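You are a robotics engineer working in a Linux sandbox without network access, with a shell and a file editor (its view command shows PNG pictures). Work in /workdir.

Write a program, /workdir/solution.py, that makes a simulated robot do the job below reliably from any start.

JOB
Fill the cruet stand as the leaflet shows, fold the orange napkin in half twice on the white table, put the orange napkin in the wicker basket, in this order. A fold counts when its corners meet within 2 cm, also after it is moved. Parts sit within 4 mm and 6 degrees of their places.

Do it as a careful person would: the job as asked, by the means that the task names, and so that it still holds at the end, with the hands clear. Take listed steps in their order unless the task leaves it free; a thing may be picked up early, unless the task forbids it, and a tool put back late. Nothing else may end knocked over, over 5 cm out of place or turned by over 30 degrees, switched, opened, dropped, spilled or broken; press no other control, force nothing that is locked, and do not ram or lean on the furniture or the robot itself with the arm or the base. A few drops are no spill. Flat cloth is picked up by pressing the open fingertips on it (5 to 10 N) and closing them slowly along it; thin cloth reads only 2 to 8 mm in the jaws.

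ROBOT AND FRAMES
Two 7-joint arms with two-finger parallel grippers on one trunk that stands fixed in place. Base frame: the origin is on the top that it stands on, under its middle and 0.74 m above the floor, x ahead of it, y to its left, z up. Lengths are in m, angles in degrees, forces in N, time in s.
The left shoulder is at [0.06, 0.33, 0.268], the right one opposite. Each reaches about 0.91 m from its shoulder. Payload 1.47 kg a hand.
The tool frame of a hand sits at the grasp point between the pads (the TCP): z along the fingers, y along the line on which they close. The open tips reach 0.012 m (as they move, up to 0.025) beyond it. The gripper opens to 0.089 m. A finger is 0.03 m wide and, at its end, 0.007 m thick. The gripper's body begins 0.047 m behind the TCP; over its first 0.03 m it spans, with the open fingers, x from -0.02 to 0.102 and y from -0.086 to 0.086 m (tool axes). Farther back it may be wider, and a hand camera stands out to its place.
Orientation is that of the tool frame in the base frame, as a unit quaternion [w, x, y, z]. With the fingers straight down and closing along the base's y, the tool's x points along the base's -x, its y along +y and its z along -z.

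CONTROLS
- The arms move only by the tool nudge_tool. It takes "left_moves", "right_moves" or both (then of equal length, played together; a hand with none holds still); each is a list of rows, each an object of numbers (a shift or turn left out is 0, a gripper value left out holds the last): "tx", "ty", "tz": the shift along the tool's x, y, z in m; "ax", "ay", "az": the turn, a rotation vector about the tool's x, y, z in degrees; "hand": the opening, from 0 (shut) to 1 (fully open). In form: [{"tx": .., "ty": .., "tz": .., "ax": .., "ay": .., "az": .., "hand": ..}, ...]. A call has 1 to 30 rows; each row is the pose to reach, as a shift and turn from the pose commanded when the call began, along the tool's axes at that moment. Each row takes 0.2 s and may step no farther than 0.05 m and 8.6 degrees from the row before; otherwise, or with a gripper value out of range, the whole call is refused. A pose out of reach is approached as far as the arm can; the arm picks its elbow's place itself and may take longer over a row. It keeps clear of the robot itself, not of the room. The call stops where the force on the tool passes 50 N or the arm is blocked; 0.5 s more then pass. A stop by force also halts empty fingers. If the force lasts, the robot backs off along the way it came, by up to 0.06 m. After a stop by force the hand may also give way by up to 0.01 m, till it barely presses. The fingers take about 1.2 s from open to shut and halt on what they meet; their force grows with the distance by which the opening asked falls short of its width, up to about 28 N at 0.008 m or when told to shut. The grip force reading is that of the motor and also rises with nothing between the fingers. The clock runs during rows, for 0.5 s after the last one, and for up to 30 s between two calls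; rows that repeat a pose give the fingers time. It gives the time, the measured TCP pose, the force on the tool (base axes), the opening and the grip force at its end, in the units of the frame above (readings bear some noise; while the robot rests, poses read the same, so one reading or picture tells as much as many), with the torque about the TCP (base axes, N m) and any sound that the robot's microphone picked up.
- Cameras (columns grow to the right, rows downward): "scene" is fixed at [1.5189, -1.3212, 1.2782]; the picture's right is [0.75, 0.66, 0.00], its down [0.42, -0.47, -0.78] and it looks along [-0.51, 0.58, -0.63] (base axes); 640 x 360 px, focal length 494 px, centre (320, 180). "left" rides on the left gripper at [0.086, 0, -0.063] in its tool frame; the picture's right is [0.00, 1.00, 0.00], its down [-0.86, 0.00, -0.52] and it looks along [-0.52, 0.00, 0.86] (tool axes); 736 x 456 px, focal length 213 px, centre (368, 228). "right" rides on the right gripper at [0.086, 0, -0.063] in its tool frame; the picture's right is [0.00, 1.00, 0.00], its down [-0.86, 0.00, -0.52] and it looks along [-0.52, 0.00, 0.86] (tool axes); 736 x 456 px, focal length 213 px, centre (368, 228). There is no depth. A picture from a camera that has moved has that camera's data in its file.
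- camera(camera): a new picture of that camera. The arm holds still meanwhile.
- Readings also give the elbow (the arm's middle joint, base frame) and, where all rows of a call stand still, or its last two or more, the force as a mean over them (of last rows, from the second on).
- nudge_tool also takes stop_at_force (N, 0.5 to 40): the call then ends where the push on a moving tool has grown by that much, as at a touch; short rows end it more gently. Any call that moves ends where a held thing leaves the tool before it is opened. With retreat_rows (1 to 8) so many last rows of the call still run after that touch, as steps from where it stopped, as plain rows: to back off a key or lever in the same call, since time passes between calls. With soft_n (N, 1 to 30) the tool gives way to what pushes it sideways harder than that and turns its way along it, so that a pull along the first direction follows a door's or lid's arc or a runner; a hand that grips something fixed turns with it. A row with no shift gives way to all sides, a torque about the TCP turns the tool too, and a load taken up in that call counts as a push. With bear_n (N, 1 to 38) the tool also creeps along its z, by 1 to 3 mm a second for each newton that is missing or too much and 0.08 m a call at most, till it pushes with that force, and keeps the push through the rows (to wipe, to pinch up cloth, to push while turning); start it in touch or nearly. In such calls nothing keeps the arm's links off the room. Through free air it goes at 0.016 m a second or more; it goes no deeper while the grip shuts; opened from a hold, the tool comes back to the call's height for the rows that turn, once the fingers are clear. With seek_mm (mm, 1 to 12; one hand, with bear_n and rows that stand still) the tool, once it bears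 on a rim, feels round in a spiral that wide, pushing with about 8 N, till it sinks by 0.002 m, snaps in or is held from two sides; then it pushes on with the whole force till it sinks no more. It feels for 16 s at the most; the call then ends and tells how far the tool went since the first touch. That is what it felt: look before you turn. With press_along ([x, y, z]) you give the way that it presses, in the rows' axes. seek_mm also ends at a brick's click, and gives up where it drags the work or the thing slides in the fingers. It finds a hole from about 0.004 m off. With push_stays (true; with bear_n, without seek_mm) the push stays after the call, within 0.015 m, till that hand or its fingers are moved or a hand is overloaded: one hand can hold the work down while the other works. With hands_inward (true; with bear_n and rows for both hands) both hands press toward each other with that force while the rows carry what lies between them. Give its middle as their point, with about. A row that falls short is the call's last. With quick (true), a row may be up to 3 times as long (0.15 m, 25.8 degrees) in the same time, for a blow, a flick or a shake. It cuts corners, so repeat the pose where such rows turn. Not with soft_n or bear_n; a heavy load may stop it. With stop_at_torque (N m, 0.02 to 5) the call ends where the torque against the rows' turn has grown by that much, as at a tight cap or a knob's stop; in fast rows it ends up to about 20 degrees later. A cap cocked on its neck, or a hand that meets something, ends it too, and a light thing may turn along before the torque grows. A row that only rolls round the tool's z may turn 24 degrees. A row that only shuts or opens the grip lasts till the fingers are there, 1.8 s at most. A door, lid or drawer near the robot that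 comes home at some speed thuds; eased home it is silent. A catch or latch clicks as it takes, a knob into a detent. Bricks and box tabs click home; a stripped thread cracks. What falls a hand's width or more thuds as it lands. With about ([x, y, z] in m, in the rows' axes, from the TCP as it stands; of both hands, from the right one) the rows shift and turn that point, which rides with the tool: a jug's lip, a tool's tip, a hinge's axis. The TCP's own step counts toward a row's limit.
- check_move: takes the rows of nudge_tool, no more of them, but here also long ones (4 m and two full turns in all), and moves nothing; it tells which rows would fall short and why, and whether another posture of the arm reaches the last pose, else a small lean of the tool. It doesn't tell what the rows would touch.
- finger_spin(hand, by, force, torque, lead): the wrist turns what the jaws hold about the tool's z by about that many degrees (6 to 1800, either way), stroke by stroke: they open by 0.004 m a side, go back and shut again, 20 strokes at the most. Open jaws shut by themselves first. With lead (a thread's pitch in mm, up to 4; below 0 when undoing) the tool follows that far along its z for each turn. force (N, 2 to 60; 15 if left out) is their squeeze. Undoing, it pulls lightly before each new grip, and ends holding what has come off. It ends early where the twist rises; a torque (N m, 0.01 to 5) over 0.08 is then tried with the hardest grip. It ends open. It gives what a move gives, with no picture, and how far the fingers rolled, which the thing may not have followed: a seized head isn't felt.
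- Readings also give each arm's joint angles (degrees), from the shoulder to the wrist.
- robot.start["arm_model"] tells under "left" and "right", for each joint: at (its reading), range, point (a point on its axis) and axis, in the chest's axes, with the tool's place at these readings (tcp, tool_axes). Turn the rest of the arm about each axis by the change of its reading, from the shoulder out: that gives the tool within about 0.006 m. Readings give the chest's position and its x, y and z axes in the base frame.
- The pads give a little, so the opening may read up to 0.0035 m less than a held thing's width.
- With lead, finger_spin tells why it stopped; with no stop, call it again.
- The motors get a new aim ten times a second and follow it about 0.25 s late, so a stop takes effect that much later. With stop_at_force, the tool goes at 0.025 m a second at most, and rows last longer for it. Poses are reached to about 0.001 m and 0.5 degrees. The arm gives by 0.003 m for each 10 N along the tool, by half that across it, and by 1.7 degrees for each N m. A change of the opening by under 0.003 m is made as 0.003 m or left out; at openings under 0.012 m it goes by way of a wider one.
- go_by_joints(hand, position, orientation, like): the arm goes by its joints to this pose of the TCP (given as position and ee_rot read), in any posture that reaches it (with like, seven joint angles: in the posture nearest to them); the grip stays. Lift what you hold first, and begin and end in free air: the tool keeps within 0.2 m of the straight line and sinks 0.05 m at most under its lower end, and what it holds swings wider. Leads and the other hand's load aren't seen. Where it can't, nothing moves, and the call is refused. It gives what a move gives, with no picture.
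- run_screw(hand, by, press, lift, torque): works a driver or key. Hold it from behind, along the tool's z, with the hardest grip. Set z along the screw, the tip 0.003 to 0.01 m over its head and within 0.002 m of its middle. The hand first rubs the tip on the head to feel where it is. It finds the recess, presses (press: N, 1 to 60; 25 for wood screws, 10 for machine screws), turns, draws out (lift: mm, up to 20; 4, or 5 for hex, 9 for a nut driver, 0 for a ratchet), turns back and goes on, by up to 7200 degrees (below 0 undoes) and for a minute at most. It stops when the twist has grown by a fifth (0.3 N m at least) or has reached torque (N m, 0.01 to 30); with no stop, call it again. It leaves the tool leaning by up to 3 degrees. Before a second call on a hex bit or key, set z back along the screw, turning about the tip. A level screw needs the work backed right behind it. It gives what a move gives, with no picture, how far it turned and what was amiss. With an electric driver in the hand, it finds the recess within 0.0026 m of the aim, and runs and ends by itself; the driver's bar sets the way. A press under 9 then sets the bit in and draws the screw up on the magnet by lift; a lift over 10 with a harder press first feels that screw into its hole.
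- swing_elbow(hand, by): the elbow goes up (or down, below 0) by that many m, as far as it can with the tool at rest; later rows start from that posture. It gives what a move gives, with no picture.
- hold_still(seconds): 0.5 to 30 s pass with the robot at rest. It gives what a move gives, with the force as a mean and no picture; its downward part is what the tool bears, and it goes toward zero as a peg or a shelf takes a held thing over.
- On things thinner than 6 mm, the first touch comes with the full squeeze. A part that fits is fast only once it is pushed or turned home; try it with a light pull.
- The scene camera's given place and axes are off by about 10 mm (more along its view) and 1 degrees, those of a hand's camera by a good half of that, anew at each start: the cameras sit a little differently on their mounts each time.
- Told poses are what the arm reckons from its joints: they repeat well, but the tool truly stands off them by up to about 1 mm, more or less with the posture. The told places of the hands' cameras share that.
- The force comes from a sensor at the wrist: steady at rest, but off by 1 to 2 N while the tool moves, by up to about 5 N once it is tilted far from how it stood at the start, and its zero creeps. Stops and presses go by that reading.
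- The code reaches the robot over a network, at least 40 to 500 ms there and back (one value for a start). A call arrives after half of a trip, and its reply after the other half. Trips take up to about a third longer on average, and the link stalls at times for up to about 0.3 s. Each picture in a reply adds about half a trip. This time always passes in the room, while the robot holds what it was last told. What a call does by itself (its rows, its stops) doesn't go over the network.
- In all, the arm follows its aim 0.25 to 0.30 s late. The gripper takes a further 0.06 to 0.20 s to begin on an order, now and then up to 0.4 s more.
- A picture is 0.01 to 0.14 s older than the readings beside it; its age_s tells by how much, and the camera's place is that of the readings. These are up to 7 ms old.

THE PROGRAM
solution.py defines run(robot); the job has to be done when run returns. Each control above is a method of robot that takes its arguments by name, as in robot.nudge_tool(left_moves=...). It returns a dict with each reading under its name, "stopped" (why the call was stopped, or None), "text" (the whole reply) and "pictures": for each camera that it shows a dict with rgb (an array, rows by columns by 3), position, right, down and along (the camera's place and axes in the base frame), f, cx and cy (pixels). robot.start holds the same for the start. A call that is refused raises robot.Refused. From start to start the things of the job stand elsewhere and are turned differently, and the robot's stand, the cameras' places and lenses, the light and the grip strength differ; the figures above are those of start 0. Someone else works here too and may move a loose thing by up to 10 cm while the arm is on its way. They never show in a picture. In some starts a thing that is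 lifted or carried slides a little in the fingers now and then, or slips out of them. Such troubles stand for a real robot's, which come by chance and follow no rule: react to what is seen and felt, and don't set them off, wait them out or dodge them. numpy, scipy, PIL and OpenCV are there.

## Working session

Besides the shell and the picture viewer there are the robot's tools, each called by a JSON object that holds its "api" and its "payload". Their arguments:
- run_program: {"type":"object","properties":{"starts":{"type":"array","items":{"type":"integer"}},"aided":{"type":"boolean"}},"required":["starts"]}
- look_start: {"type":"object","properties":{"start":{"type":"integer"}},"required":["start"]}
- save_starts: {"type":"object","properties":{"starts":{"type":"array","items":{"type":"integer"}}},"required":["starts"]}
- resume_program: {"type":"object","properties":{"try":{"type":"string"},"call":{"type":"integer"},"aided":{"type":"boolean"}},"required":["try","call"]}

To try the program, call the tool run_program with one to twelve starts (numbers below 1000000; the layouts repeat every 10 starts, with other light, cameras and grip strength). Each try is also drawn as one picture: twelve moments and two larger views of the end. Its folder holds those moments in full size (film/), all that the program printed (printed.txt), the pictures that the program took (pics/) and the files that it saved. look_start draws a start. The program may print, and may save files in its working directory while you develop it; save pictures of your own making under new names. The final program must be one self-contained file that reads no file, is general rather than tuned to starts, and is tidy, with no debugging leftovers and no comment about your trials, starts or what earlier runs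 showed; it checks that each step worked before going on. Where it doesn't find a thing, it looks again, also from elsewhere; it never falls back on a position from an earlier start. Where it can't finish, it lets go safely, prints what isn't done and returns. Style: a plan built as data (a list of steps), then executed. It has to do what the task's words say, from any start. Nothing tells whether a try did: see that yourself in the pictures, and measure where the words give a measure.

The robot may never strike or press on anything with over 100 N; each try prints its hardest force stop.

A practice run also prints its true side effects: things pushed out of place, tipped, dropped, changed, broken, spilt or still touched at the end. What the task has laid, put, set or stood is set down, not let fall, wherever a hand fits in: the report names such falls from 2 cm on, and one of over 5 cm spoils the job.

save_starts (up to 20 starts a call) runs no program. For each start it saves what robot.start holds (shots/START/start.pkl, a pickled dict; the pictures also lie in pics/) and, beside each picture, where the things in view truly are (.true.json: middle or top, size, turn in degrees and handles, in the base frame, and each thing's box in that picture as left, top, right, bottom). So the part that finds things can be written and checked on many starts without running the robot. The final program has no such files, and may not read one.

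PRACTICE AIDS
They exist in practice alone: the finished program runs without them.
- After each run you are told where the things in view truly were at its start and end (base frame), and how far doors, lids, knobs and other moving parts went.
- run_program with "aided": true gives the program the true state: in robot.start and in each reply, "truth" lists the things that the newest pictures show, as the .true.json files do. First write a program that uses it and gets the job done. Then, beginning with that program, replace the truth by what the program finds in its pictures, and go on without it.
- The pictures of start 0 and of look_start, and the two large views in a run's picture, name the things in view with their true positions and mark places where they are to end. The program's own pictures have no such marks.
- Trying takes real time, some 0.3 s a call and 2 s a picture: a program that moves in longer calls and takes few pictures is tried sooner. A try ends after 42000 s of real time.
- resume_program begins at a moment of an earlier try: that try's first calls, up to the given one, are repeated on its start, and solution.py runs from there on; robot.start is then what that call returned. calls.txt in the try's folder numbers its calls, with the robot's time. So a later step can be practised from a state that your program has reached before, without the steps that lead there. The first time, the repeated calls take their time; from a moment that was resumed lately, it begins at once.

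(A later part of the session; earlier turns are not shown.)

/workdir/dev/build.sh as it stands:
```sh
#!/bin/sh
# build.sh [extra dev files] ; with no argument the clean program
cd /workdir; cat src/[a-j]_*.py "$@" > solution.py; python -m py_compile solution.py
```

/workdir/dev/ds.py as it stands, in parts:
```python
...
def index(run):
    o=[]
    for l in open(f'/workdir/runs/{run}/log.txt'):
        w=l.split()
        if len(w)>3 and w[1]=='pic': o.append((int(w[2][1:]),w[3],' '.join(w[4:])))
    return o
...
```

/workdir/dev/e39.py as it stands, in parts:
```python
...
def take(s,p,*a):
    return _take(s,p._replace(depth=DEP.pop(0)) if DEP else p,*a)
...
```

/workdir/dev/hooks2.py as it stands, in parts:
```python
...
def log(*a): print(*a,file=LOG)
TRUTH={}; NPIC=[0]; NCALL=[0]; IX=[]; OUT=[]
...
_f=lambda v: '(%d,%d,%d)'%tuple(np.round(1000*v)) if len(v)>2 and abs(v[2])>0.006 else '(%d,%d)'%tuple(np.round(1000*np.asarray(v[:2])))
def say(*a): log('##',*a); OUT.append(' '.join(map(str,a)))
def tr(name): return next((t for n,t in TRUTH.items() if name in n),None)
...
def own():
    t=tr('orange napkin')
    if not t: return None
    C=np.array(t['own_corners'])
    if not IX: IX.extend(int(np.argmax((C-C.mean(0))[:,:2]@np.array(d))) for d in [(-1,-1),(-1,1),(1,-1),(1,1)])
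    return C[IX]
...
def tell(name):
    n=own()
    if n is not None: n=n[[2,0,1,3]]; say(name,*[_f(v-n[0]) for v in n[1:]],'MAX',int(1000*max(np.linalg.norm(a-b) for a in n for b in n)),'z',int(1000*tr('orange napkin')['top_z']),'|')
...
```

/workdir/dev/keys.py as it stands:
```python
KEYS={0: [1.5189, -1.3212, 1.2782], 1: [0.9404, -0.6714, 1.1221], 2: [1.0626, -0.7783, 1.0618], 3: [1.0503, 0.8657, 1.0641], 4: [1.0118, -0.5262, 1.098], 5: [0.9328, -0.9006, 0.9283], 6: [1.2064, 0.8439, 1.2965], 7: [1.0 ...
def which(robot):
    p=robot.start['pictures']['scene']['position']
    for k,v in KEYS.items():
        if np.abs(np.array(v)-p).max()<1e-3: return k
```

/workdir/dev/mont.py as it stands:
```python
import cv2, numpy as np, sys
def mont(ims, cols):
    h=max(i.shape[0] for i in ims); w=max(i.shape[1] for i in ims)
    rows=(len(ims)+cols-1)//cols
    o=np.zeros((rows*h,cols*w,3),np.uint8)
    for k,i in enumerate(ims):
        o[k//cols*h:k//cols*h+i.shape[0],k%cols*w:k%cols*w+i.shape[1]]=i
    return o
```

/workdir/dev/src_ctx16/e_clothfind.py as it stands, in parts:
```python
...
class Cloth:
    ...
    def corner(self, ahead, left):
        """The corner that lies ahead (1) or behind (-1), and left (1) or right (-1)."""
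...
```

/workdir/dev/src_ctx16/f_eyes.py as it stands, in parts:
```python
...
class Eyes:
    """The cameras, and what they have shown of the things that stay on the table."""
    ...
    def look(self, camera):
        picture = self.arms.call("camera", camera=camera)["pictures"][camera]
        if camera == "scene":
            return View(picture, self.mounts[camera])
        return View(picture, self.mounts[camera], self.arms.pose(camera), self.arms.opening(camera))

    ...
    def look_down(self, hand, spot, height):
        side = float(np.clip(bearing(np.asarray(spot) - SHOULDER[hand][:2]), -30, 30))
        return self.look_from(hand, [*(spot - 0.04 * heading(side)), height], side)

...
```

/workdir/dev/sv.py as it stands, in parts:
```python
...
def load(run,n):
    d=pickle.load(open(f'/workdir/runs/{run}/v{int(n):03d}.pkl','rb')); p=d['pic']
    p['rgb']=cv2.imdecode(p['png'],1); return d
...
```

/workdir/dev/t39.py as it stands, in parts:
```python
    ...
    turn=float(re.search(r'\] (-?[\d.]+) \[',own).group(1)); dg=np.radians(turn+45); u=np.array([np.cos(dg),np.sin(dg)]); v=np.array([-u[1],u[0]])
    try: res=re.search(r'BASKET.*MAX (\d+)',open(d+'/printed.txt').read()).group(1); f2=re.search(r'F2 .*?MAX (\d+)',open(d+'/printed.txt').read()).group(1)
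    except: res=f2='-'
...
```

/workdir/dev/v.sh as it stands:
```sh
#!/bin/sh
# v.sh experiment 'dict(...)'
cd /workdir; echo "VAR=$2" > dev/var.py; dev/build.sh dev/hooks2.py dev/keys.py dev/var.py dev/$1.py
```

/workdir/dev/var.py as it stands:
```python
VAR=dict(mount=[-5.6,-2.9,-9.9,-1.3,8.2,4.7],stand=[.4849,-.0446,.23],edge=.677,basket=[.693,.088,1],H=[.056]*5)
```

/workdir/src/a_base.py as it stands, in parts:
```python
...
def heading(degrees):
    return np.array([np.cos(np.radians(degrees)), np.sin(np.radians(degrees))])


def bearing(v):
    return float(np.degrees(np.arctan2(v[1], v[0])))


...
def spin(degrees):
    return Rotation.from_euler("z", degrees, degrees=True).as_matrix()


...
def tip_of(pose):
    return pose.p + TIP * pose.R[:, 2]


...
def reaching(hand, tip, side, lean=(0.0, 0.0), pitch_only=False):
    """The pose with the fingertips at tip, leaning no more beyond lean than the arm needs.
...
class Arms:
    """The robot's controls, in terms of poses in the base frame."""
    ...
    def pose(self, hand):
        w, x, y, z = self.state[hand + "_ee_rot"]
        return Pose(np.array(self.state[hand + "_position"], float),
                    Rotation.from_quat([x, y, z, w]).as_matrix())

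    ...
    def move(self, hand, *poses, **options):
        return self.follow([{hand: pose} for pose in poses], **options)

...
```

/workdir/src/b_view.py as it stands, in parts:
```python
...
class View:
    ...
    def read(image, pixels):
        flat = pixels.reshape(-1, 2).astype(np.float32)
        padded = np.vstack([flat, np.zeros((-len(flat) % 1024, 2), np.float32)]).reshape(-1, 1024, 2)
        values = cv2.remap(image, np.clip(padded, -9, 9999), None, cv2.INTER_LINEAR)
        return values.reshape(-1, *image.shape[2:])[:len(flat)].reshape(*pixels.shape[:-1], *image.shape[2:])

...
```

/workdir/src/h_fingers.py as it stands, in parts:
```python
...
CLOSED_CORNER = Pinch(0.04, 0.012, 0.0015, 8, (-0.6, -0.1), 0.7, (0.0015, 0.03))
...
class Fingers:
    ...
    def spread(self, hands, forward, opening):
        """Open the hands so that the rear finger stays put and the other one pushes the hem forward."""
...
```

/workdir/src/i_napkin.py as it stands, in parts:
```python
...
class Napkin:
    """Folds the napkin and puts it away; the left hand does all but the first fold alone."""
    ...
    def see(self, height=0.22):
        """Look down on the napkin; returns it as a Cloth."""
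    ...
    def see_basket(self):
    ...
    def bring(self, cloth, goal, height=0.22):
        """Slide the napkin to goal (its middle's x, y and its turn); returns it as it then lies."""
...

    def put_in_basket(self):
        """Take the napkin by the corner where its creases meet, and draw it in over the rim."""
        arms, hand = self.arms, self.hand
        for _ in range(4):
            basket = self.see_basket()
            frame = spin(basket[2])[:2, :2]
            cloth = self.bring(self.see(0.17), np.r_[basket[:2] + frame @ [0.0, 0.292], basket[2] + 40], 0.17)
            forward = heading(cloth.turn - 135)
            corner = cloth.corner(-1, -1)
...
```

{"api": "resume_program", "payload": {"try": "057_start101", "call": 262, "aided": true}}

```text
start 101: the program crashed; ended at 471 s after 2 calls; force stops 0; side effects: none; picture: runs/067_start101/film.png
truly, at the start (base frame, m): cruet stand middle [0.485, -0.045, 0.082], turned 90.0 degrees; table oil bottle middle [0.684, -0.261, 0.068], turned 88.0 degrees; green sauce bottle middle [0.774, -0.265, 0.068], turned 88.0 degrees; table vinegar bottle middle [0.594, -0.257, 0.068], turned 88.0 degrees; table salt shaker middle [0.646, -0.334, 0.037], turned 88.0 degrees; table pepper shaker middle [0.786, -0.34, 0.037], turned 88.0 degrees; table paprika shaker middle [0.576, -0.331, 0.037], turned 88.0 degrees; toothpick holder middle [0.716, -0.337, 0.037], turned 88.0 degrees; orange napkin middle [0.612, 0.437, 0.0], its own corners [[0.8, 0.272, 0.001], [0.774, 0.615, 0.001], [0.433, 0.595, 0.001], [0.459, 0.253, 0.001]], 100% lying open; white table top [0.39, 0.075, 0.0], turned 90.0 degrees; wicker basket inside top [0.693, 0.088, 0.004], turned 91.0 degrees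; cruet leaflet middle [0.27, -0.297, 0.133], turned 90.0 degrees
truly, at the end (base frame, m): cruet stand middle [0.486, -0.045, 0.082], turned 90.0 degrees; table oil bottle middle [0.462, -0.116, 0.078], turned 81.0 degrees; green sauce bottle middle [0.461, -0.044, 0.078], turned 82.0 degrees; table vinegar bottle middle [0.462, 0.028, 0.078], turned 80.0 degrees; table salt shaker middle [0.527, -0.128, 0.047], turned 88.0 degrees; table pepper shaker middle [0.528, -0.073, 0.047], turned 81.0 degrees; table paprika shaker middle [0.527, -0.017, 0.047], turned 83.0 degrees; toothpick holder middle [0.528, 0.039, 0.047], turned 89.0 degrees; orange napkin middle [0.689, 0.382, 0.004], its own corners [[0.697, 0.494, 0.003], [0.693, 0.492, 0.001], [0.7, 0.495, 0.002], [0.692, 0.498, 0.002]], 27% lying open; white table top [0.39, 0.075, 0.0], turned 90.0 degrees; wicker basket inside top [0.693, 0.088, 0.004], turned 91.0 degrees; cruet leaflet middle [0.27, -0.297, 0.133], turned 90.0 degrees; wicker basket middle [0.693, 0.088, 0.019], turned 91.0 degrees; brown cruet tray middle [0.682, -0.294, 0.006], turned 88.0 degrees
truly, parts that move: burger press plunger slides from 0 (shut) to 85 (open) mm: -0 at the start, -0 to -0 on the way, -0 at the end; salad spinner lid turns from 0 (shut) to 105 (open) degrees: -0 at the start, -0 to -0 on the way, -0 at the end; salad spinner basket turns from 0 (shut) to 360 (open) degrees: -0 at the start, -0 to -0 on the way, -0 at the end
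Traceback (most recent call last):
  File "solution.py", line 1844, in run
    eyes.basket=np.array(VAR['basket']); b0=np.array(tr('basket')['centre'][:2])
                                                     ~~~~~~~~~~~~^^^^^^^^^^
KeyError: 'centre'
```

```bash
cd /workdir; python - <<'EOF'
import pickle,glob
for f in sorted(glob.glob('runs/067_start101/v*.pkl')):
    d=pickle.load(open(f,'rb')); print([ (t['name'],list(t)) for t in d['truth'] if 'basket' in t['name']])
EOF
sed -i "s/tr('basket')\['centre'\]/BK()/g" dev/e43.py; cat >> dev/e43.py <<'EOF'
def BK():
    t=TRUTH['wicker basket inside']; return next(t[k] for k in ('top','top_centre','centre','position') if k in t)
EOF
```

```text
[('wicker basket inside', ['name', 'top', 'size', 'yaw']), ('wicker basket', ['name', 'centre', 'size', 'yaw', 'tilt', 'foot_top_z'])]
[('wicker basket inside', ['name', 'top', 'size', 'yaw']), ('wicker basket', ['name', 'centre', 'size', 'yaw', 'tilt', 'foot_top_z'])]
```

```bash
cd /workdir; dev/v.sh e43 "$(cat dev/b101),H=[.056]*5)"
```

```text
(no output)
```

{"api": "resume_program", "payload": {"try": "057_start101", "call": 262, "aided": true}}

```text
start 101: the program ran to its end; ended at 515 s after 44 calls; force stops 0; side effects: none; picture: runs/068_start101/film.png
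truly, at the start (base frame, m): cruet stand middle [0.485, -0.045, 0.082], turned 90.0 degrees; table oil bottle middle [0.684, -0.261, 0.068], turned 88.0 degrees; green sauce bottle middle [0.774, -0.265, 0.068], turned 88.0 degrees; table vinegar bottle middle [0.594, -0.257, 0.068], turned 88.0 degrees; table salt shaker middle [0.646, -0.334, 0.037], turned 88.0 degrees; table pepper shaker middle [0.786, -0.34, 0.037], turned 88.0 degrees; table paprika shaker middle [0.576, -0.331, 0.037], turned 88.0 degrees; toothpick holder middle [0.716, -0.337, 0.037], turned 88.0 degrees; orange napkin middle [0.612, 0.437, 0.0], its own corners [[0.8, 0.272, 0.001], [0.774, 0.615, 0.001], [0.433, 0.595, 0.001], [0.459, 0.253, 0.001]], 100% lying open; white table top [0.39, 0.075, 0.0], turned 90.0 degrees; wicker basket inside top [0.693, 0.088, 0.004], turned 91.0 degrees; cruet leaflet middle [0.27, -0.297, 0.133], turned 90.0 degrees
truly, at the end (base frame, m): cruet stand middle [0.486, -0.045, 0.082], turned 90.0 degrees; table oil bottle middle [0.462, -0.116, 0.078], turned 81.0 degrees; green sauce bottle middle [0.461, -0.044, 0.078], turned 82.0 degrees; table vinegar bottle middle [0.462, 0.028, 0.078], turned 80.0 degrees; table salt shaker middle [0.527, -0.128, 0.047], turned 88.0 degrees; table pepper shaker middle [0.528, -0.073, 0.047], turned 81.0 degrees; table paprika shaker middle [0.527, -0.017, 0.047], turned 83.0 degrees; toothpick holder middle [0.528, 0.039, 0.047], turned 89.0 degrees; orange napkin middle [0.687, 0.074, 0.008], its own corners [[0.778, 0.14, 0.005], [0.766, 0.158, 0.005], [0.77, 0.156, 0.008], [0.766, 0.152, 0.008]], 27% lying open; white table top [0.39, 0.075, 0.0], turned 90.0 degrees; wicker basket inside top [0.693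, 0.088, 0.004], turned 91.0 degrees; wicker basket middle [0.693, 0.088, 0.019], turned 91.0 degrees; cruet leaflet middle [0.27, -0.297, 0.133], turned 90.0 degrees; brown cruet tray middle [0.682, -0.294, 0.006], turned 88.0 degrees
True 0.0123
pinched b (0,0) tip (-13,227) max 8 F [-0.2, 0.0, 1.4]
up b (0,0) tip (-15,219,56) max 8 F [-0.5, -0.1, 0.3]
rim b (0,0) tip (7,149,57) max 8 F [-0.4, -0.4, 0.3]
via b (0,0) tip (28,73,55) max 12 F [-0.3, 0.2, 0.3]
half b (0,0) tip (7,31,56) max 20 F [-0.1, 0.0, 0.4]
over b (0,0) tip (-15,-10,56) max 16 F [0.1, 0.2, 0.2]
low b (0,0) tip (-49,-46,49) max 18 F [-0.1, 0.1, -0.1]
down b (0,0) tip (-66,-64,20) max 20 F [0.0, 0.0, 0.3]
o 12.3  END (-12,12) (-8,16) (-12,18) MAX 21 z 33 |
```

```bash
cd /workdir; cat dev/t31.py; ls runs/068_start101/*.pkl | wc -l; grep -n "pic" runs/068_start101/log.txt | cut -c1-80; grep -c . runs/057_start101/calls.txt; ls runs/057_start101/pics | tail -12
```

```text
from ds import *
run=sys.argv[1]; ix=[(n,c) for n,c,t in index(run) if 'note' in t]
L=[load(run,n)['pic']['rgb'][60:420,170:570,::-1] for n,c in ix if c=='left']
S=build('a_base','b_view'); R=[]
for n,c in ix:
    if c=='scene':
        v=load(run,n); p=v['pic']; d=np.array(v['T']['wicker basket']['centre'])+[0,.1,.03]-p['position']; z=d@p['along']; u,w=int(p['cx']+p['f']*(d@p['right'])/z),int(p['cy']+p['f']*(d@p['down'])/z)
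        R.append(cv2.resize(cv2.getRectSubPix(p['rgb'],(200,150),(u,w)),(400,300),interpolation=cv2.INTER_CUBIC)[...,::-1])
k=[1,2,3,4]
cv2.imwrite('/tmp/a.png',np.vstack([np.hstack([L[i] for i in k]),np.hstack([R[i] for i in k])]))
22
1:1 pic v000 left 
2:2 pic v001 scene 
4:4 pic v002 left see/look_down
8:7 pic v003 left see_basket/look_down
11:10 pic v004 left take/_hem_close_up
19:17 pic v005 left note
20:18 pic v006 scene note
23:21 pic v007 left note
24:22 pic v008 scene note
26:24 pic v009 left note
27:25 pic v010 scene note
29:27 pic v011 left note
30:28 pic v012 scene note
32:30 pic v013 left note
33:31 pic v014 scene note
35:33 pic v015 left note
36:34 pic v016 scene note
38:36 pic v017 left note
39:37 pic v018 scene note
41:39 pic v019 left note
42:40 pic v020 scene note
46:44 pic v021 left look_down
282
288_left.json
288_left.png
290_left.json
290_left.png
301_left.json
301_left.png
304_left.json
304_left.png
307_left.json
307_left.png
322_left.json
322_left.png
```

```bash
cd /workdir/dev; cat ds.py | head -30; cat > t43.py <<'EOF'
from ds import *
run=sys.argv[1]; ns=sys.argv[2:]
L=[load(run,n)['pic']['rgb'][40:420,150:590,::-1] for n in ns]
while len(L)%3: L.append(L[-1]*0)
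cv2.imwrite('/tmp/a.png',np.vstack([np.hstack(L[i:i+3]) for i in range(0,len(L),3)]))
EOF
python - <<'EOF'
import sys; sys.path.insert(0,'.')
from ds import *
print(index('068_start101')[:3])
EOF
```

```text
import sys,glob,pickle,types; sys.path.insert(0,'/workdir/dev')
import numpy as np, cv2
from mont import mont
def build(*parts):
    m=types.ModuleType('S'); exec(compile(''.join(open(f'/workdir/src/{p}.py').read() for p in parts),'S','exec'),m.__dict__); return m
def load(run,n):
    v=pickle.load(open(f'/workdir/runs/{run}/v{n:03d}.pkl','rb')); p=v['pic']
    if 'png' in p: p['rgb']=cv2.imdecode(p.pop('png'),1)
    v['T']={t['name']:t for t in v['truth'] or []}; return v
def index(run):
    o=[]
    for l in open(f'/workdir/runs/{run}/log.txt'):
        w=l.split()
        if len(w)>3 and w[1]=='pic': o.append((int(w[2][1:]),w[3],' '.join(w[4:])))
    return o
def pose(S,st,h):
    w,x,y,z=st[h+'_ee_rot']; return S.Pose(np.array(st[h+'_position']),S.Rotation.from_quat([x,y,z,w]).as_matrix())
def view(S,v,mount):
    h=v['cam']
    return S.View(v['pic'],mount) if h=='scene' else S.View(v['pic'],mount,pose(S,v['st'],h),v['st'][h+'_opening'])
def start(s): return pickle.load(open(f'/workdir/shots/{s}/start.pkl','rb'))
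def start_views(S,s,mounts=None):
    st=start(s); return {c:view(S,{'pic':st['pictures'][c],'cam':c,'st':st},(mounts or {}).get(c,np.zeros(6))) for c in ('left','scene','right')}
def truth(s):
    import json; d={}
    for c in ['scene','left','right']:
        for t in json.load(open(f'/workdir/shots/{s}/pics/000_{c}.true.json'))['things']: d[t['name']]=t
    return d
def show(V,z=1,flip=True):
    i=np.clip(V.tone*200,0,255).astype(np.uint8)[...,::-1].copy(); return cv2.resize(i,None,fx=z,fy=z,interpolation=cv2.INTER_CUBIC)
[(0, 'left', ''), (1, 'scene', ''), (2, 'left', 'see/look_down')]
```

```bash
cd /workdir/dev; sed -i 's/ns=sys.argv\[2:\]/ns=map(int,sys.argv[2:])/' t43.py; python t43.py 068_start101 2 4 5 9 11 13
```

```text
(no output)
```

View /tmp/a.png

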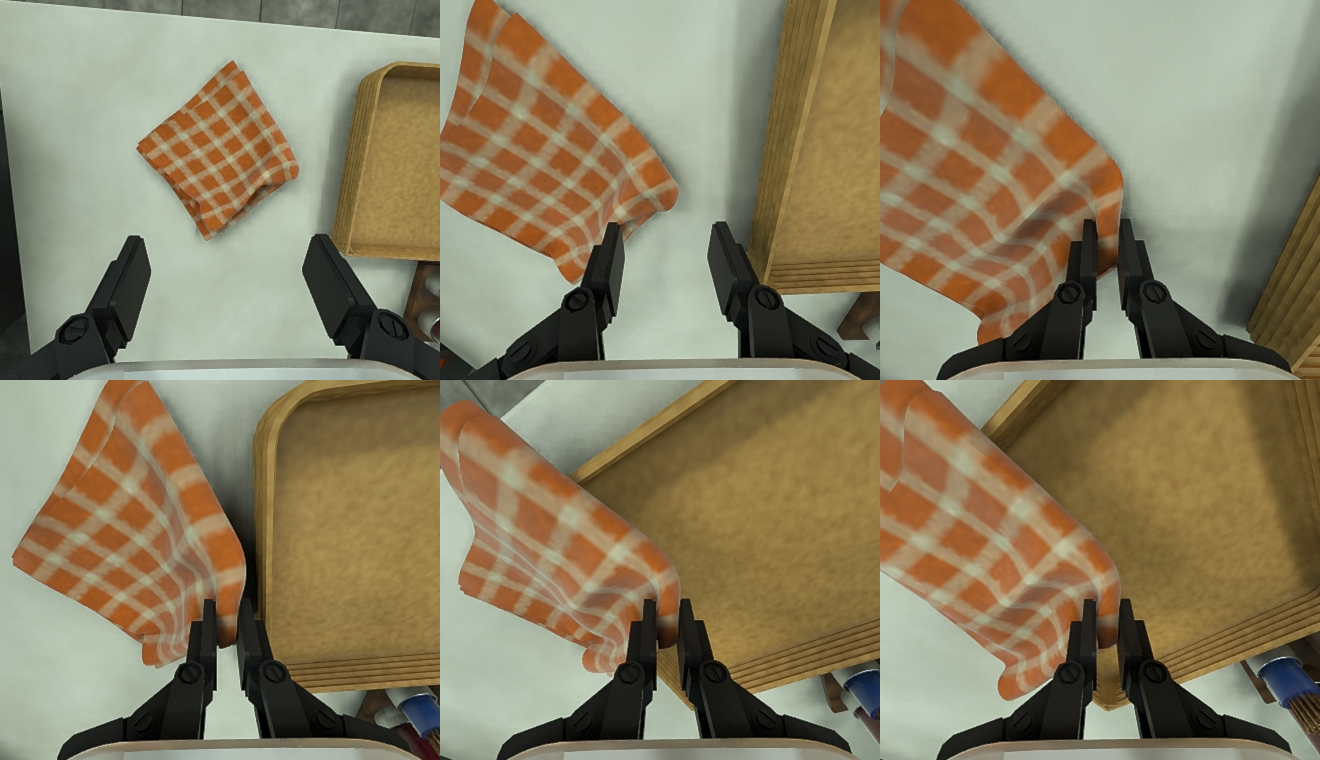

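```bash
cd /workdir; python - <<'EOF'
s=open('dev/e43.py').read()
s=s.replace("""print(k,'b',_f(np.array(BK()[:2])-b0),'tip',_f(tip-np.r_[b0,0]),'max',int(1000*max(np.linalg.norm(a-b) for a in n for b in n)),'F',arms.state['left_wrist_force'])""",
"""say(k,int(1000*np.linalg.norm(np.array(BK()[:2])-b0)) or '','m%d'%(1000*max(np.linalg.norm(a-b) for a in n for b in n)))""")
open('dev/e43.py','w').write(s)
EOF
dev/v.sh e43 "$(cat dev/b101),H=[.056]*5,pinch=dict(depth=.032))"
```

```text
(no output)
```

{"api": "resume_program", "payload": {"try": "057_start101", "call": 262, "aided": true}}

```text
start 101: the program ran to its end; ended at 518 s after 45 calls; force stops 0; side effects: none; picture: runs/069_start101/film.png
truly, at the start (base frame, m): cruet stand middle [0.485, -0.045, 0.082], turned 90.0 degrees; table oil bottle middle [0.684, -0.261, 0.068], turned 88.0 degrees; green sauce bottle middle [0.774, -0.265, 0.068], turned 88.0 degrees; table vinegar bottle middle [0.594, -0.257, 0.068], turned 88.0 degrees; table salt shaker middle [0.646, -0.334, 0.037], turned 88.0 degrees; table pepper shaker middle [0.786, -0.34, 0.037], turned 88.0 degrees; table paprika shaker middle [0.576, -0.331, 0.037], turned 88.0 degrees; toothpick holder middle [0.716, -0.337, 0.037], turned 88.0 degrees; orange napkin middle [0.612, 0.437, 0.0], its own corners [[0.8, 0.272, 0.001], [0.774, 0.615, 0.001], [0.433, 0.595, 0.001], [0.459, 0.253, 0.001]], 100% lying open; white table top [0.39, 0.075, 0.0], turned 90.0 degrees; wicker basket inside top [0.693, 0.088, 0.004], turned 91.0 degrees; cruet leaflet middle [0.27, -0.297, 0.133], turned 90.0 degrees
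truly, at the end (base frame, m): cruet stand middle [0.486, -0.045, 0.082], turned 90.0 degrees; table oil bottle middle [0.462, -0.116, 0.078], turned 81.0 degrees; green sauce bottle middle [0.461, -0.044, 0.078], turned 82.0 degrees; table vinegar bottle middle [0.462, 0.028, 0.078], turned 80.0 degrees; table salt shaker middle [0.527, -0.128, 0.047], turned 88.0 degrees; table pepper shaker middle [0.528, -0.073, 0.047], turned 81.0 degrees; table paprika shaker middle [0.527, -0.017, 0.047], turned 83.0 degrees; toothpick holder middle [0.528, 0.039, 0.047], turned 89.0 degrees; orange napkin middle [0.684, 0.064, 0.008], its own corners [[0.772, 0.132, 0.006], [0.763, 0.145, 0.005], [0.766, 0.146, 0.006], [0.762, 0.149, 0.006]], 27% lying open; white table top [0.39, 0.075, 0.0], turned 90.0 degrees; wicker basket inside top [0.693, 0.088, 0.004], turned 91.0 degrees; wicker basket middle [0.693, 0.088, 0.019], turned 91.0 degrees; cruet leaflet middle [0.27, -0.297, 0.133], turned 90.0 degrees; brown cruet tray middle [0.682, -0.294, 0.006], turned 88.0 degrees
True 0.0112
o 11.2  pinched  m8 up  m8 rim  m8 via  m11 half  m17 over  m17 low  m17 down  m18 END (-10,17) (-6,14) (-9,13) MAX 19 z 32 |
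```

```bash
cd /workdir; dev/v.sh e43 "$(cat dev/b101),H=[.056,.075,.075,.07,.056],pics=0)"
```

```text
(no output)
```

{"api": "resume_program", "payload": {"try": "057_start101", "call": 262, "aided": true}}

```text
start 101: the program ran to its end; ended at 514 s after 36 calls; force stops 0; side effects: none; picture: runs/070_start101/film.png
truly, at the start (base frame, m): cruet stand middle [0.485, -0.045, 0.082], turned 90.0 degrees; table oil bottle middle [0.684, -0.261, 0.068], turned 88.0 degrees; green sauce bottle middle [0.774, -0.265, 0.068], turned 88.0 degrees; table vinegar bottle middle [0.594, -0.257, 0.068], turned 88.0 degrees; table salt shaker middle [0.646, -0.334, 0.037], turned 88.0 degrees; table pepper shaker middle [0.786, -0.34, 0.037], turned 88.0 degrees; table paprika shaker middle [0.576, -0.331, 0.037], turned 88.0 degrees; toothpick holder middle [0.716, -0.337, 0.037], turned 88.0 degrees; orange napkin middle [0.612, 0.437, 0.0], its own corners [[0.8, 0.272, 0.001], [0.774, 0.615, 0.001], [0.433, 0.595, 0.001], [0.459, 0.253, 0.001]], 100% lying open; white table top [0.39, 0.075, 0.0], turned 90.0 degrees; wicker basket inside top [0.693, 0.088, 0.004], turned 91.0 degrees; cruet leaflet middle [0.27, -0.297, 0.133], turned 90.0 degrees
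truly, at the end (base frame, m): cruet stand middle [0.486, -0.045, 0.082], turned 90.0 degrees; table oil bottle middle [0.462, -0.116, 0.078], turned 81.0 degrees; green sauce bottle middle [0.461, -0.044, 0.078], turned 82.0 degrees; table vinegar bottle middle [0.462, 0.028, 0.078], turned 80.0 degrees; table salt shaker middle [0.527, -0.128, 0.047], turned 88.0 degrees; table pepper shaker middle [0.528, -0.073, 0.047], turned 81.0 degrees; table paprika shaker middle [0.527, -0.017, 0.047], turned 83.0 degrees; toothpick holder middle [0.528, 0.039, 0.047], turned 89.0 degrees; orange napkin middle [0.681, 0.07, 0.009], its own corners [[0.765, 0.142, 0.006], [0.755, 0.157, 0.005], [0.76, 0.155, 0.007], [0.754, 0.154, 0.007]], 27% lying open; white table top [0.39, 0.075, 0.0], turned 90.0 degrees; wicker basket inside top [0.693, 0.088, 0.004], turned 91.0 degrees; wicker basket middle [0.693, 0.088, 0.019], turned 91.0 degrees; cruet leaflet middle [0.27, -0.297, 0.133], turned 90.0 degrees; brown cruet tray middle [0.682, -0.294, 0.006], turned 88.0 degrees
True 0.0044
o 4.4  pinched  m7 up  m8 rim  m8 via  m16 half  m21 over  m16 low  m16 down  m17 END (-11,12) (-5,13) (-10,15) MAX 18 z 35 |
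```

```bash
cd /workdir/dev; cat > t44.py <<'EOF'
from ds import *
import os,re
L=[]
for d in sorted(glob.glob('/workdir/runs/05[3]_start*')+glob.glob('/workdir/runs/048_start*')):
    run=os.path.basename(d); ix=[n for n,c,t in index(run) if 'put_in_basket' in t and '_hem_close' in t]
    if not ix: continue
    P=open(d+'/printed.txt').read(); m=re.findall(r'MAX (\d+)',P); o=re.findall(r'\| o ([\d.]+)',P)
    im=load(run,ix[0])['pic']['rgb'][30:330,150:450,::-1].copy(); im=cv2.resize(im,(220,220))
    cv2.putText(im,run[1:3]+'/'+run[9:]+' '+'>'.join(m)+' o'+(o[-1] if o else ''),(2,214),0,.5,(255,0,0),2); L.append(im)
for d in sorted(glob.glob('/workdir/runs/057_start*')):
    f=sorted(glob.glob(d+'/pics/*_left.png'))
    im=cv2.resize(cv2.imread(f[-2])[30:330,150:450],(220,220)); cv2.putText(im,d[-3:],(2,214),0,.5,(255,0,0),2); L.append(im)
while len(L)%7: L.append(L[-1]*0)
cv2.imwrite('/tmp/a.png',np.vstack([np.hstack(L[i:i+7]) for i in range(0,len(L),7)]))
EOF
python t44.py
```

```text
(no output)
```

View /tmp/a.png

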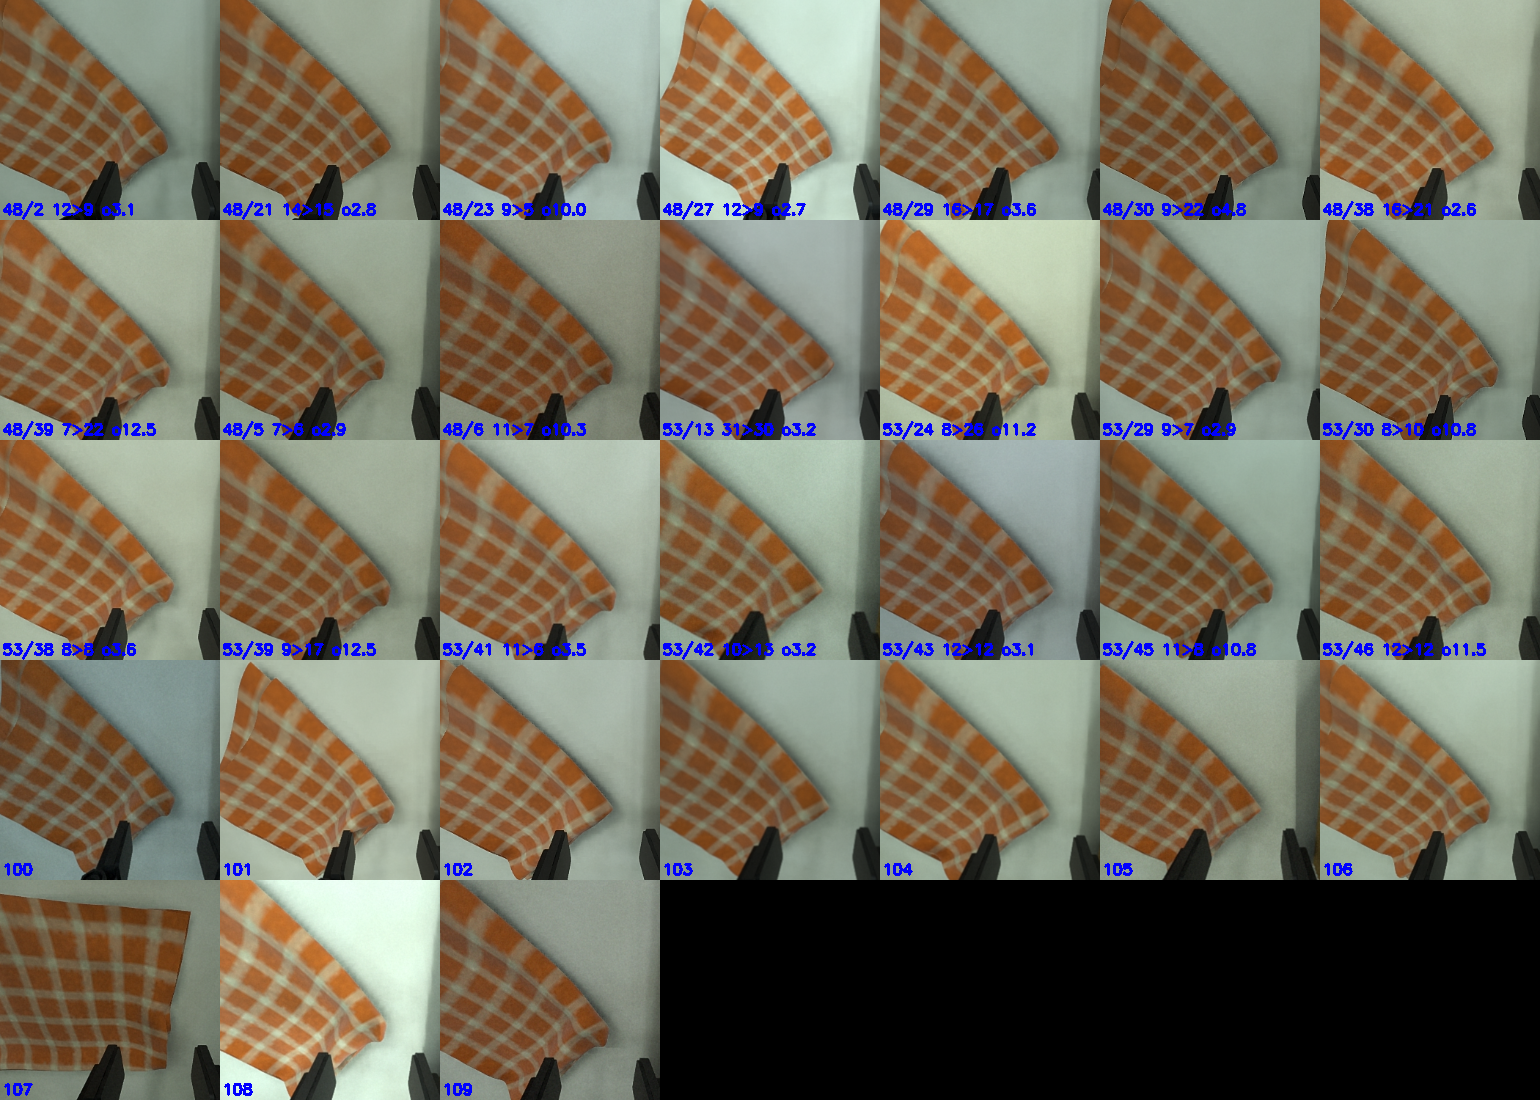

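```bash
cd /workdir; cat > dev/e44.py <<'EOF'

def BK():
    return TRUTH['wicker basket inside']['top']
def run(robot):
    arms=Arms(robot); eyes=Eyes(arms); eyes.mounts['left'][:]=np.array(VAR['mount'])/1000; eyes.table_edge=VAR['edge']; eyes.stand=np.array(VAR['stand'])
    N=Napkin(arms,eyes); F=N.fingers; hand='left'; eyes.look(hand); eyes.look('scene'); IX.extend([3,2,0,1])
    eyes.basket=np.array(VAR['basket']); b0=np.array(BK()[:2])
    N.middle=np.array(tr('orange napkin')['centre'][:2]); N.facing=45
    def note(k):
        if VAR.get('pics',0): eyes.look(hand)
        eyes.look('scene'); n=own(); a=bearing(n.mean(0)[:2]-tip_of(arms.pose(hand))[:2])-45
        say(k,int(1000*np.linalg.norm(np.array(BK()[:2])-b0)) or '',_f(((n[2]-n[[0,1,3]].mean(0))@spin(a))[:2]))
    cloth=N.see(.17); basket=N.see_basket(); frame=spin(basket[2])[:2,:2]
    if 'at' in VAR: cloth=N.bring(cloth,np.r_[basket[:2]+frame@VAR['at'][:2],basket[2]+VAR['at'][2]],.17)
    forward=heading(cloth.turn-135); corner=cloth.corner(-1,-1); corner=corner+forward*((cloth.rim-corner)@forward).max()
    P=CLOSED_CORNER._replace(**VAR.get('pinch',{}))
    N.take(P,cloth,{hand:corner},-forward,cloth.turn-45); note('P')
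    grip=tip_of(arms.pose(hand))[:2]
    arms.move(hand,reaching(hand,np.r_[grip,.04],cloth.turn-45),step=0.008)
    arms.move(hand,reaching(hand,np.r_[grip+.01*forward,VAR['path'][0][2]/1000],cloth.turn-45),step=.012)
    for x,y,z,t in VAR['path']:
        arms.move(hand,reaching(hand,np.r_[basket[:2]+frame@[x/1000,y/1000],z/1000],basket[2]+t-45),step=VAR.get('step',.012)); note(y)
    F.spread([hand],heading(basket[2]+t-135),VAR.get('spread',0.036)); eyes.look_down(hand,basket[:2],0.2); tell('END'); print(*OUT)
EOF
dev/v.sh e44 "$(cat dev/b101),spread=.02,path=[(-10,150,56,42),(-5,75,56,44),(0,30,56,45),(0,-20,56,45),(0,-60,52,45),(0,-80,45,45),(0,-85,18,45)])"
```

```text
(no output)
```

{"api": "resume_program", "payload": {"try": "057_start101", "call": 262, "aided": true}}

```text
start 101: the program ran to its end; ended at 517 s after 38 calls; force stops 0; side effects: none; picture: runs/071_start101/film.png
truly, at the start (base frame, m): cruet stand middle [0.485, -0.045, 0.082], turned 90.0 degrees; table oil bottle middle [0.684, -0.261, 0.068], turned 88.0 degrees; green sauce bottle middle [0.774, -0.265, 0.068], turned 88.0 degrees; table vinegar bottle middle [0.594, -0.257, 0.068], turned 88.0 degrees; table salt shaker middle [0.646, -0.334, 0.037], turned 88.0 degrees; table pepper shaker middle [0.786, -0.34, 0.037], turned 88.0 degrees; table paprika shaker middle [0.576, -0.331, 0.037], turned 88.0 degrees; toothpick holder middle [0.716, -0.337, 0.037], turned 88.0 degrees; orange napkin middle [0.612, 0.437, 0.0], its own corners [[0.8, 0.272, 0.001], [0.774, 0.615, 0.001], [0.433, 0.595, 0.001], [0.459, 0.253, 0.001]], 100% lying open; white table top [0.39, 0.075, 0.0], turned 90.0 degrees; wicker basket inside top [0.693, 0.088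, 0.004], turned 91.0 degrees; cruet leaflet middle [0.27, -0.297, 0.133], turned 90.0 degrees
truly, at the end (base frame, m): cruet stand middle [0.486, -0.045, 0.082], turned 90.0 degrees; table oil bottle middle [0.462, -0.116, 0.078], turned 81.0 degrees; green sauce bottle middle [0.461, -0.044, 0.078], turned 82.0 degrees; table vinegar bottle middle [0.462, 0.028, 0.078], turned 80.0 degrees; table salt shaker middle [0.527, -0.128, 0.047], turned 88.0 degrees; table pepper shaker middle [0.528, -0.073, 0.047], turned 81.0 degrees; table paprika shaker middle [0.527, -0.017, 0.047], turned 83.0 degrees; toothpick holder middle [0.528, 0.039, 0.047], turned 89.0 degrees; orange napkin middle [0.692, 0.064, 0.009], its own corners [[0.681, 0.174, 0.007], [0.674, 0.173, 0.005], [0.676, 0.175, 0.005], [0.672, 0.178, 0.006]], 26% lying open; white table top [0.39, 0.075, 0.0], turned 90.0 degrees; wicker basket inside top [0.693, 0.086, 0.004], turned 91.0 degrees; wicker basket middle [0.693, 0.086, 0.019], turned 91.0 degrees; cruet leaflet middle [0.27, -0.297, 0.133], turned 90.0 degrees; brown cruet tray middle [0.682, -0.294, 0.006], turned 88.0 degrees
o 12.3  P  (4,-1) 150  (2,-3) 75 1 (2,-4) 30 1 (3,-3) -20 1 (-1,-7) -60 1 (3,-4) -80 1 (2,-3) -85 1 (3,-4) END (-9,4) (-5,1) (-7,-1) MAX 9 z 33 |
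```

```bash
cd /workdir/dev; grep -n " pic " ../runs/071_start101/log.txt | tail -3 | cut -c1-60; cat > t45.py <<'EOF'
from ds import *
run=sys.argv[1]; ix=index(run)
a=load(run,ix[-1][0])['pic']['rgb'][20:420,150:590,::-1]
v=load(run,[n for n,c,t in ix if c=='scene'][-1]); p=v['pic']; d=np.array(v['T']['wicker basket']['centre'])+[0,0,.03]-p['position']; z=d@p['along']; u,w=int(p['cx']+p['f']*(d@p['right'])/z),int(p['cy']+p['f']*(d@p['down'])/z)
b=cv2.resize(cv2.getRectSubPix(p['rgb'],(200,160),(u,w)),(500,400),interpolation=cv2.INTER_CUBIC)[...,::-1]
cv2.imwrite('/tmp/a.png',np.hstack([a,b]))
EOF
python t45.py 071_start101
```

```text
40:32 pic v011 scene note
43:34 pic v012 scene note
48:38 pic v013 left look_down
```

View /tmp/a.png

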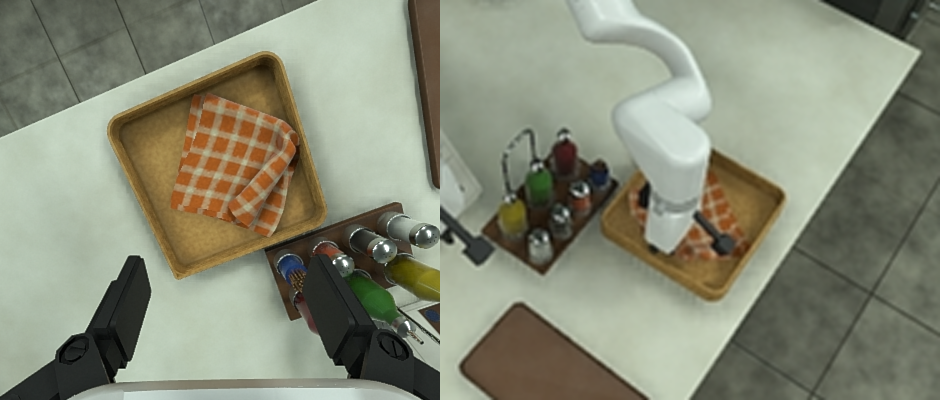

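```bash
cd /workdir/dev; cat > t46.py <<'EOF'
from ds import *
import os
L=[]
for a in sys.argv[1:]:
  for d in sorted(glob.glob('/workdir/runs/'+a+'_start*')):
    run=os.path.basename(d)
    if os.path.exists(d+'/log.txt'): im=load(run,[n for n,c,t in index(run) if c=='left'][-1])['pic']['rgb'][...,::-1]
    else: im=cv2.imread(sorted(glob.glob(d+'/pics/*_left.png'))[-1])
    im=cv2.resize(im[50:330,228:508].copy(),(300,300),interpolation=cv2.INTER_CUBIC); cv2.putText(im,run[:3]+'/'+run[9:],(2,294),0,.5,(255,0,0),2); L.append(im)
while len(L)%5: L.append(L[-1]*0)
cv2.imwrite('/tmp/a.png',np.vstack([np.hstack(L[i:i+5]) for i in range(0,len(L),5)]))
EOF
python t46.py 057 068 069 070 071
```

```text
(no output)
```

View /tmp/a.png

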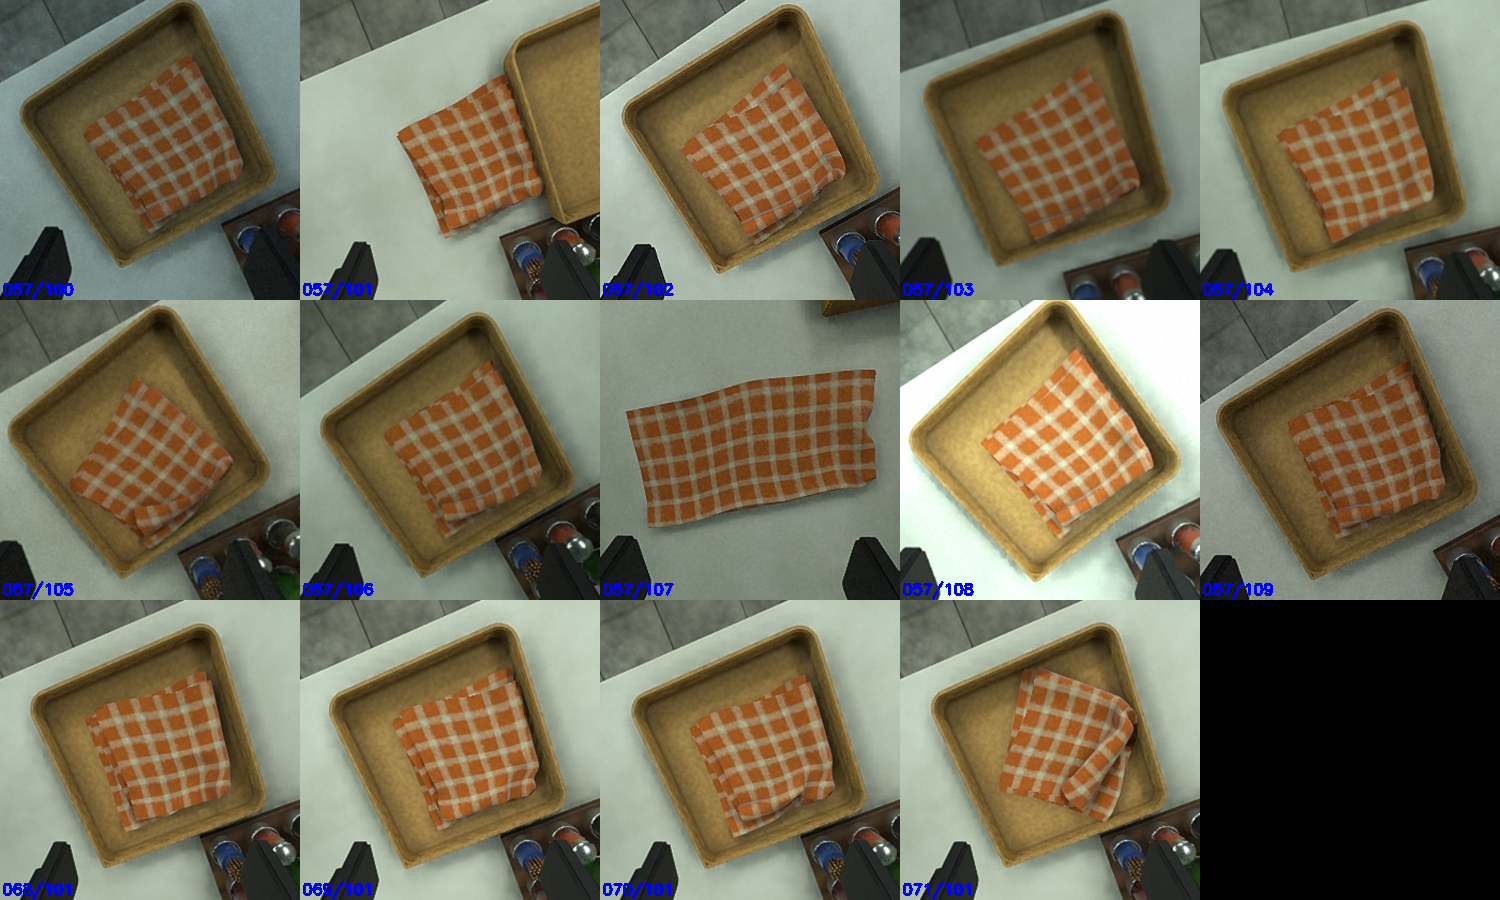

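```bash
cd /workdir/dev; cat > t47.py <<'EOF'
from ds import *
run=sys.argv[1]; ix=[(n,c) for n,c,t in index(run) if 'note' in t and c==sys.argv[2]]
R=[]
for n,c in ix:
    v=load(run,n); p=v['pic']
    if c=='scene':
        d=np.array(v['T']['wicker basket']['centre'])+[0,.1,.03]-p['position']; z=d@p['along']; u,w=int(p['cx']+p['f']*(d@p['right'])/z),int(p['cy']+p['f']*(d@p['down'])/z)
        R.append(cv2.resize(cv2.getRectSubPix(p['rgb'],(180,150),(u,w)),(360,300),interpolation=cv2.INTER_CUBIC)[...,::-1])
    else: R.append(cv2.resize(p['rgb'][30:400,90:520,::-1],(360,300)))
R=R[int(sys.argv[3]):][:8]
while len(R)%4: R.append(R[-1]*0)
cv2.imwrite('/tmp/a.png',np.vstack([np.hstack(R[i:i+4]) for i in range(0,len(R),4)]))
EOF
python t47.py 071_start101 scene 0
```

```text
(no output)
```

View /tmp/a.png

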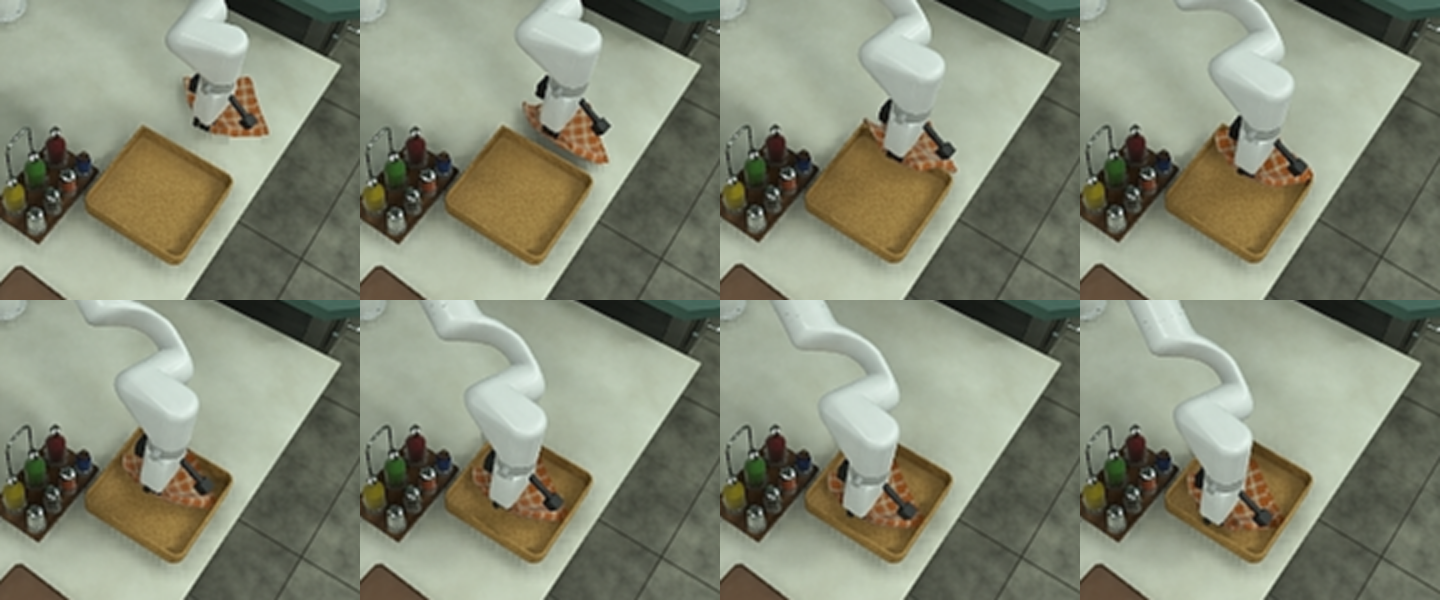

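```bash
cd /workdir; dev/v.sh e44 "$(cat dev/b101),pics=1,spread=.03,path=[(10,149,56,41),(30,73,56,41),(25,25,56,41),(5,-20,56,35),(-22,-58,50,25),(-35,-78,18,20)])"
```

```text
(no output)
```

{"api": "resume_program", "payload": {"try": "057_start101", "call": 262, "aided": true}}

```text
start 101: the program ran to its end; ended at 517 s after 44 calls; force stops 0; side effects: none; picture: runs/072_start101/film.png
truly, at the start (base frame, m): cruet stand middle [0.485, -0.045, 0.082], turned 90.0 degrees; table oil bottle middle [0.684, -0.261, 0.068], turned 88.0 degrees; green sauce bottle middle [0.774, -0.265, 0.068], turned 88.0 degrees; table vinegar bottle middle [0.594, -0.257, 0.068], turned 88.0 degrees; table salt shaker middle [0.646, -0.334, 0.037], turned 88.0 degrees; table pepper shaker middle [0.786, -0.34, 0.037], turned 88.0 degrees; table paprika shaker middle [0.576, -0.331, 0.037], turned 88.0 degrees; toothpick holder middle [0.716, -0.337, 0.037], turned 88.0 degrees; orange napkin middle [0.612, 0.437, 0.0], its own corners [[0.8, 0.272, 0.001], [0.774, 0.615, 0.001], [0.433, 0.595, 0.001], [0.459, 0.253, 0.001]], 100% lying open; white table top [0.39, 0.075, 0.0], turned 90.0 degrees; wicker basket inside top [0.693, 0.088, 0.004], turned 91.0 degrees; cruet leaflet middle [0.27, -0.297, 0.133], turned 90.0 degrees
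truly, at the end (base frame, m): cruet stand middle [0.486, -0.045, 0.082], turned 90.0 degrees; table oil bottle middle [0.462, -0.116, 0.078], turned 81.0 degrees; green sauce bottle middle [0.461, -0.044, 0.078], turned 82.0 degrees; table vinegar bottle middle [0.462, 0.028, 0.078], turned 80.0 degrees; table salt shaker middle [0.527, -0.128, 0.047], turned 88.0 degrees; table pepper shaker middle [0.528, -0.073, 0.047], turned 81.0 degrees; table paprika shaker middle [0.527, -0.017, 0.047], turned 83.0 degrees; toothpick holder middle [0.528, 0.039, 0.047], turned 89.0 degrees; orange napkin middle [0.684, 0.07, 0.009], its own corners [[0.727, 0.173, 0.007], [0.723, 0.179, 0.005], [0.724, 0.178, 0.006], [0.718, 0.175, 0.007]], 26% lying open; white table top [0.39, 0.075, 0.0], turned 90.0 degrees; wicker basket inside top [0.692, 0.085, 0.004], turned 91.0 degrees; wicker basket middle [0.692, 0.085, 0.019], turned 91.0 degrees; cruet leaflet middle [0.27, -0.297, 0.133], turned 90.0 degrees; brown cruet tray middle [0.682, -0.294, 0.006], turned 88.0 degrees
o 11.2  P  (2,-3) 149  (2,-3) 73  (2,-3) 25  (4,-3) -20  (6,-5) -58  (2,-7) -78  (2,-6) END (-9,2) (-3,5) (-4,6) MAX 9 z 42 |
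```

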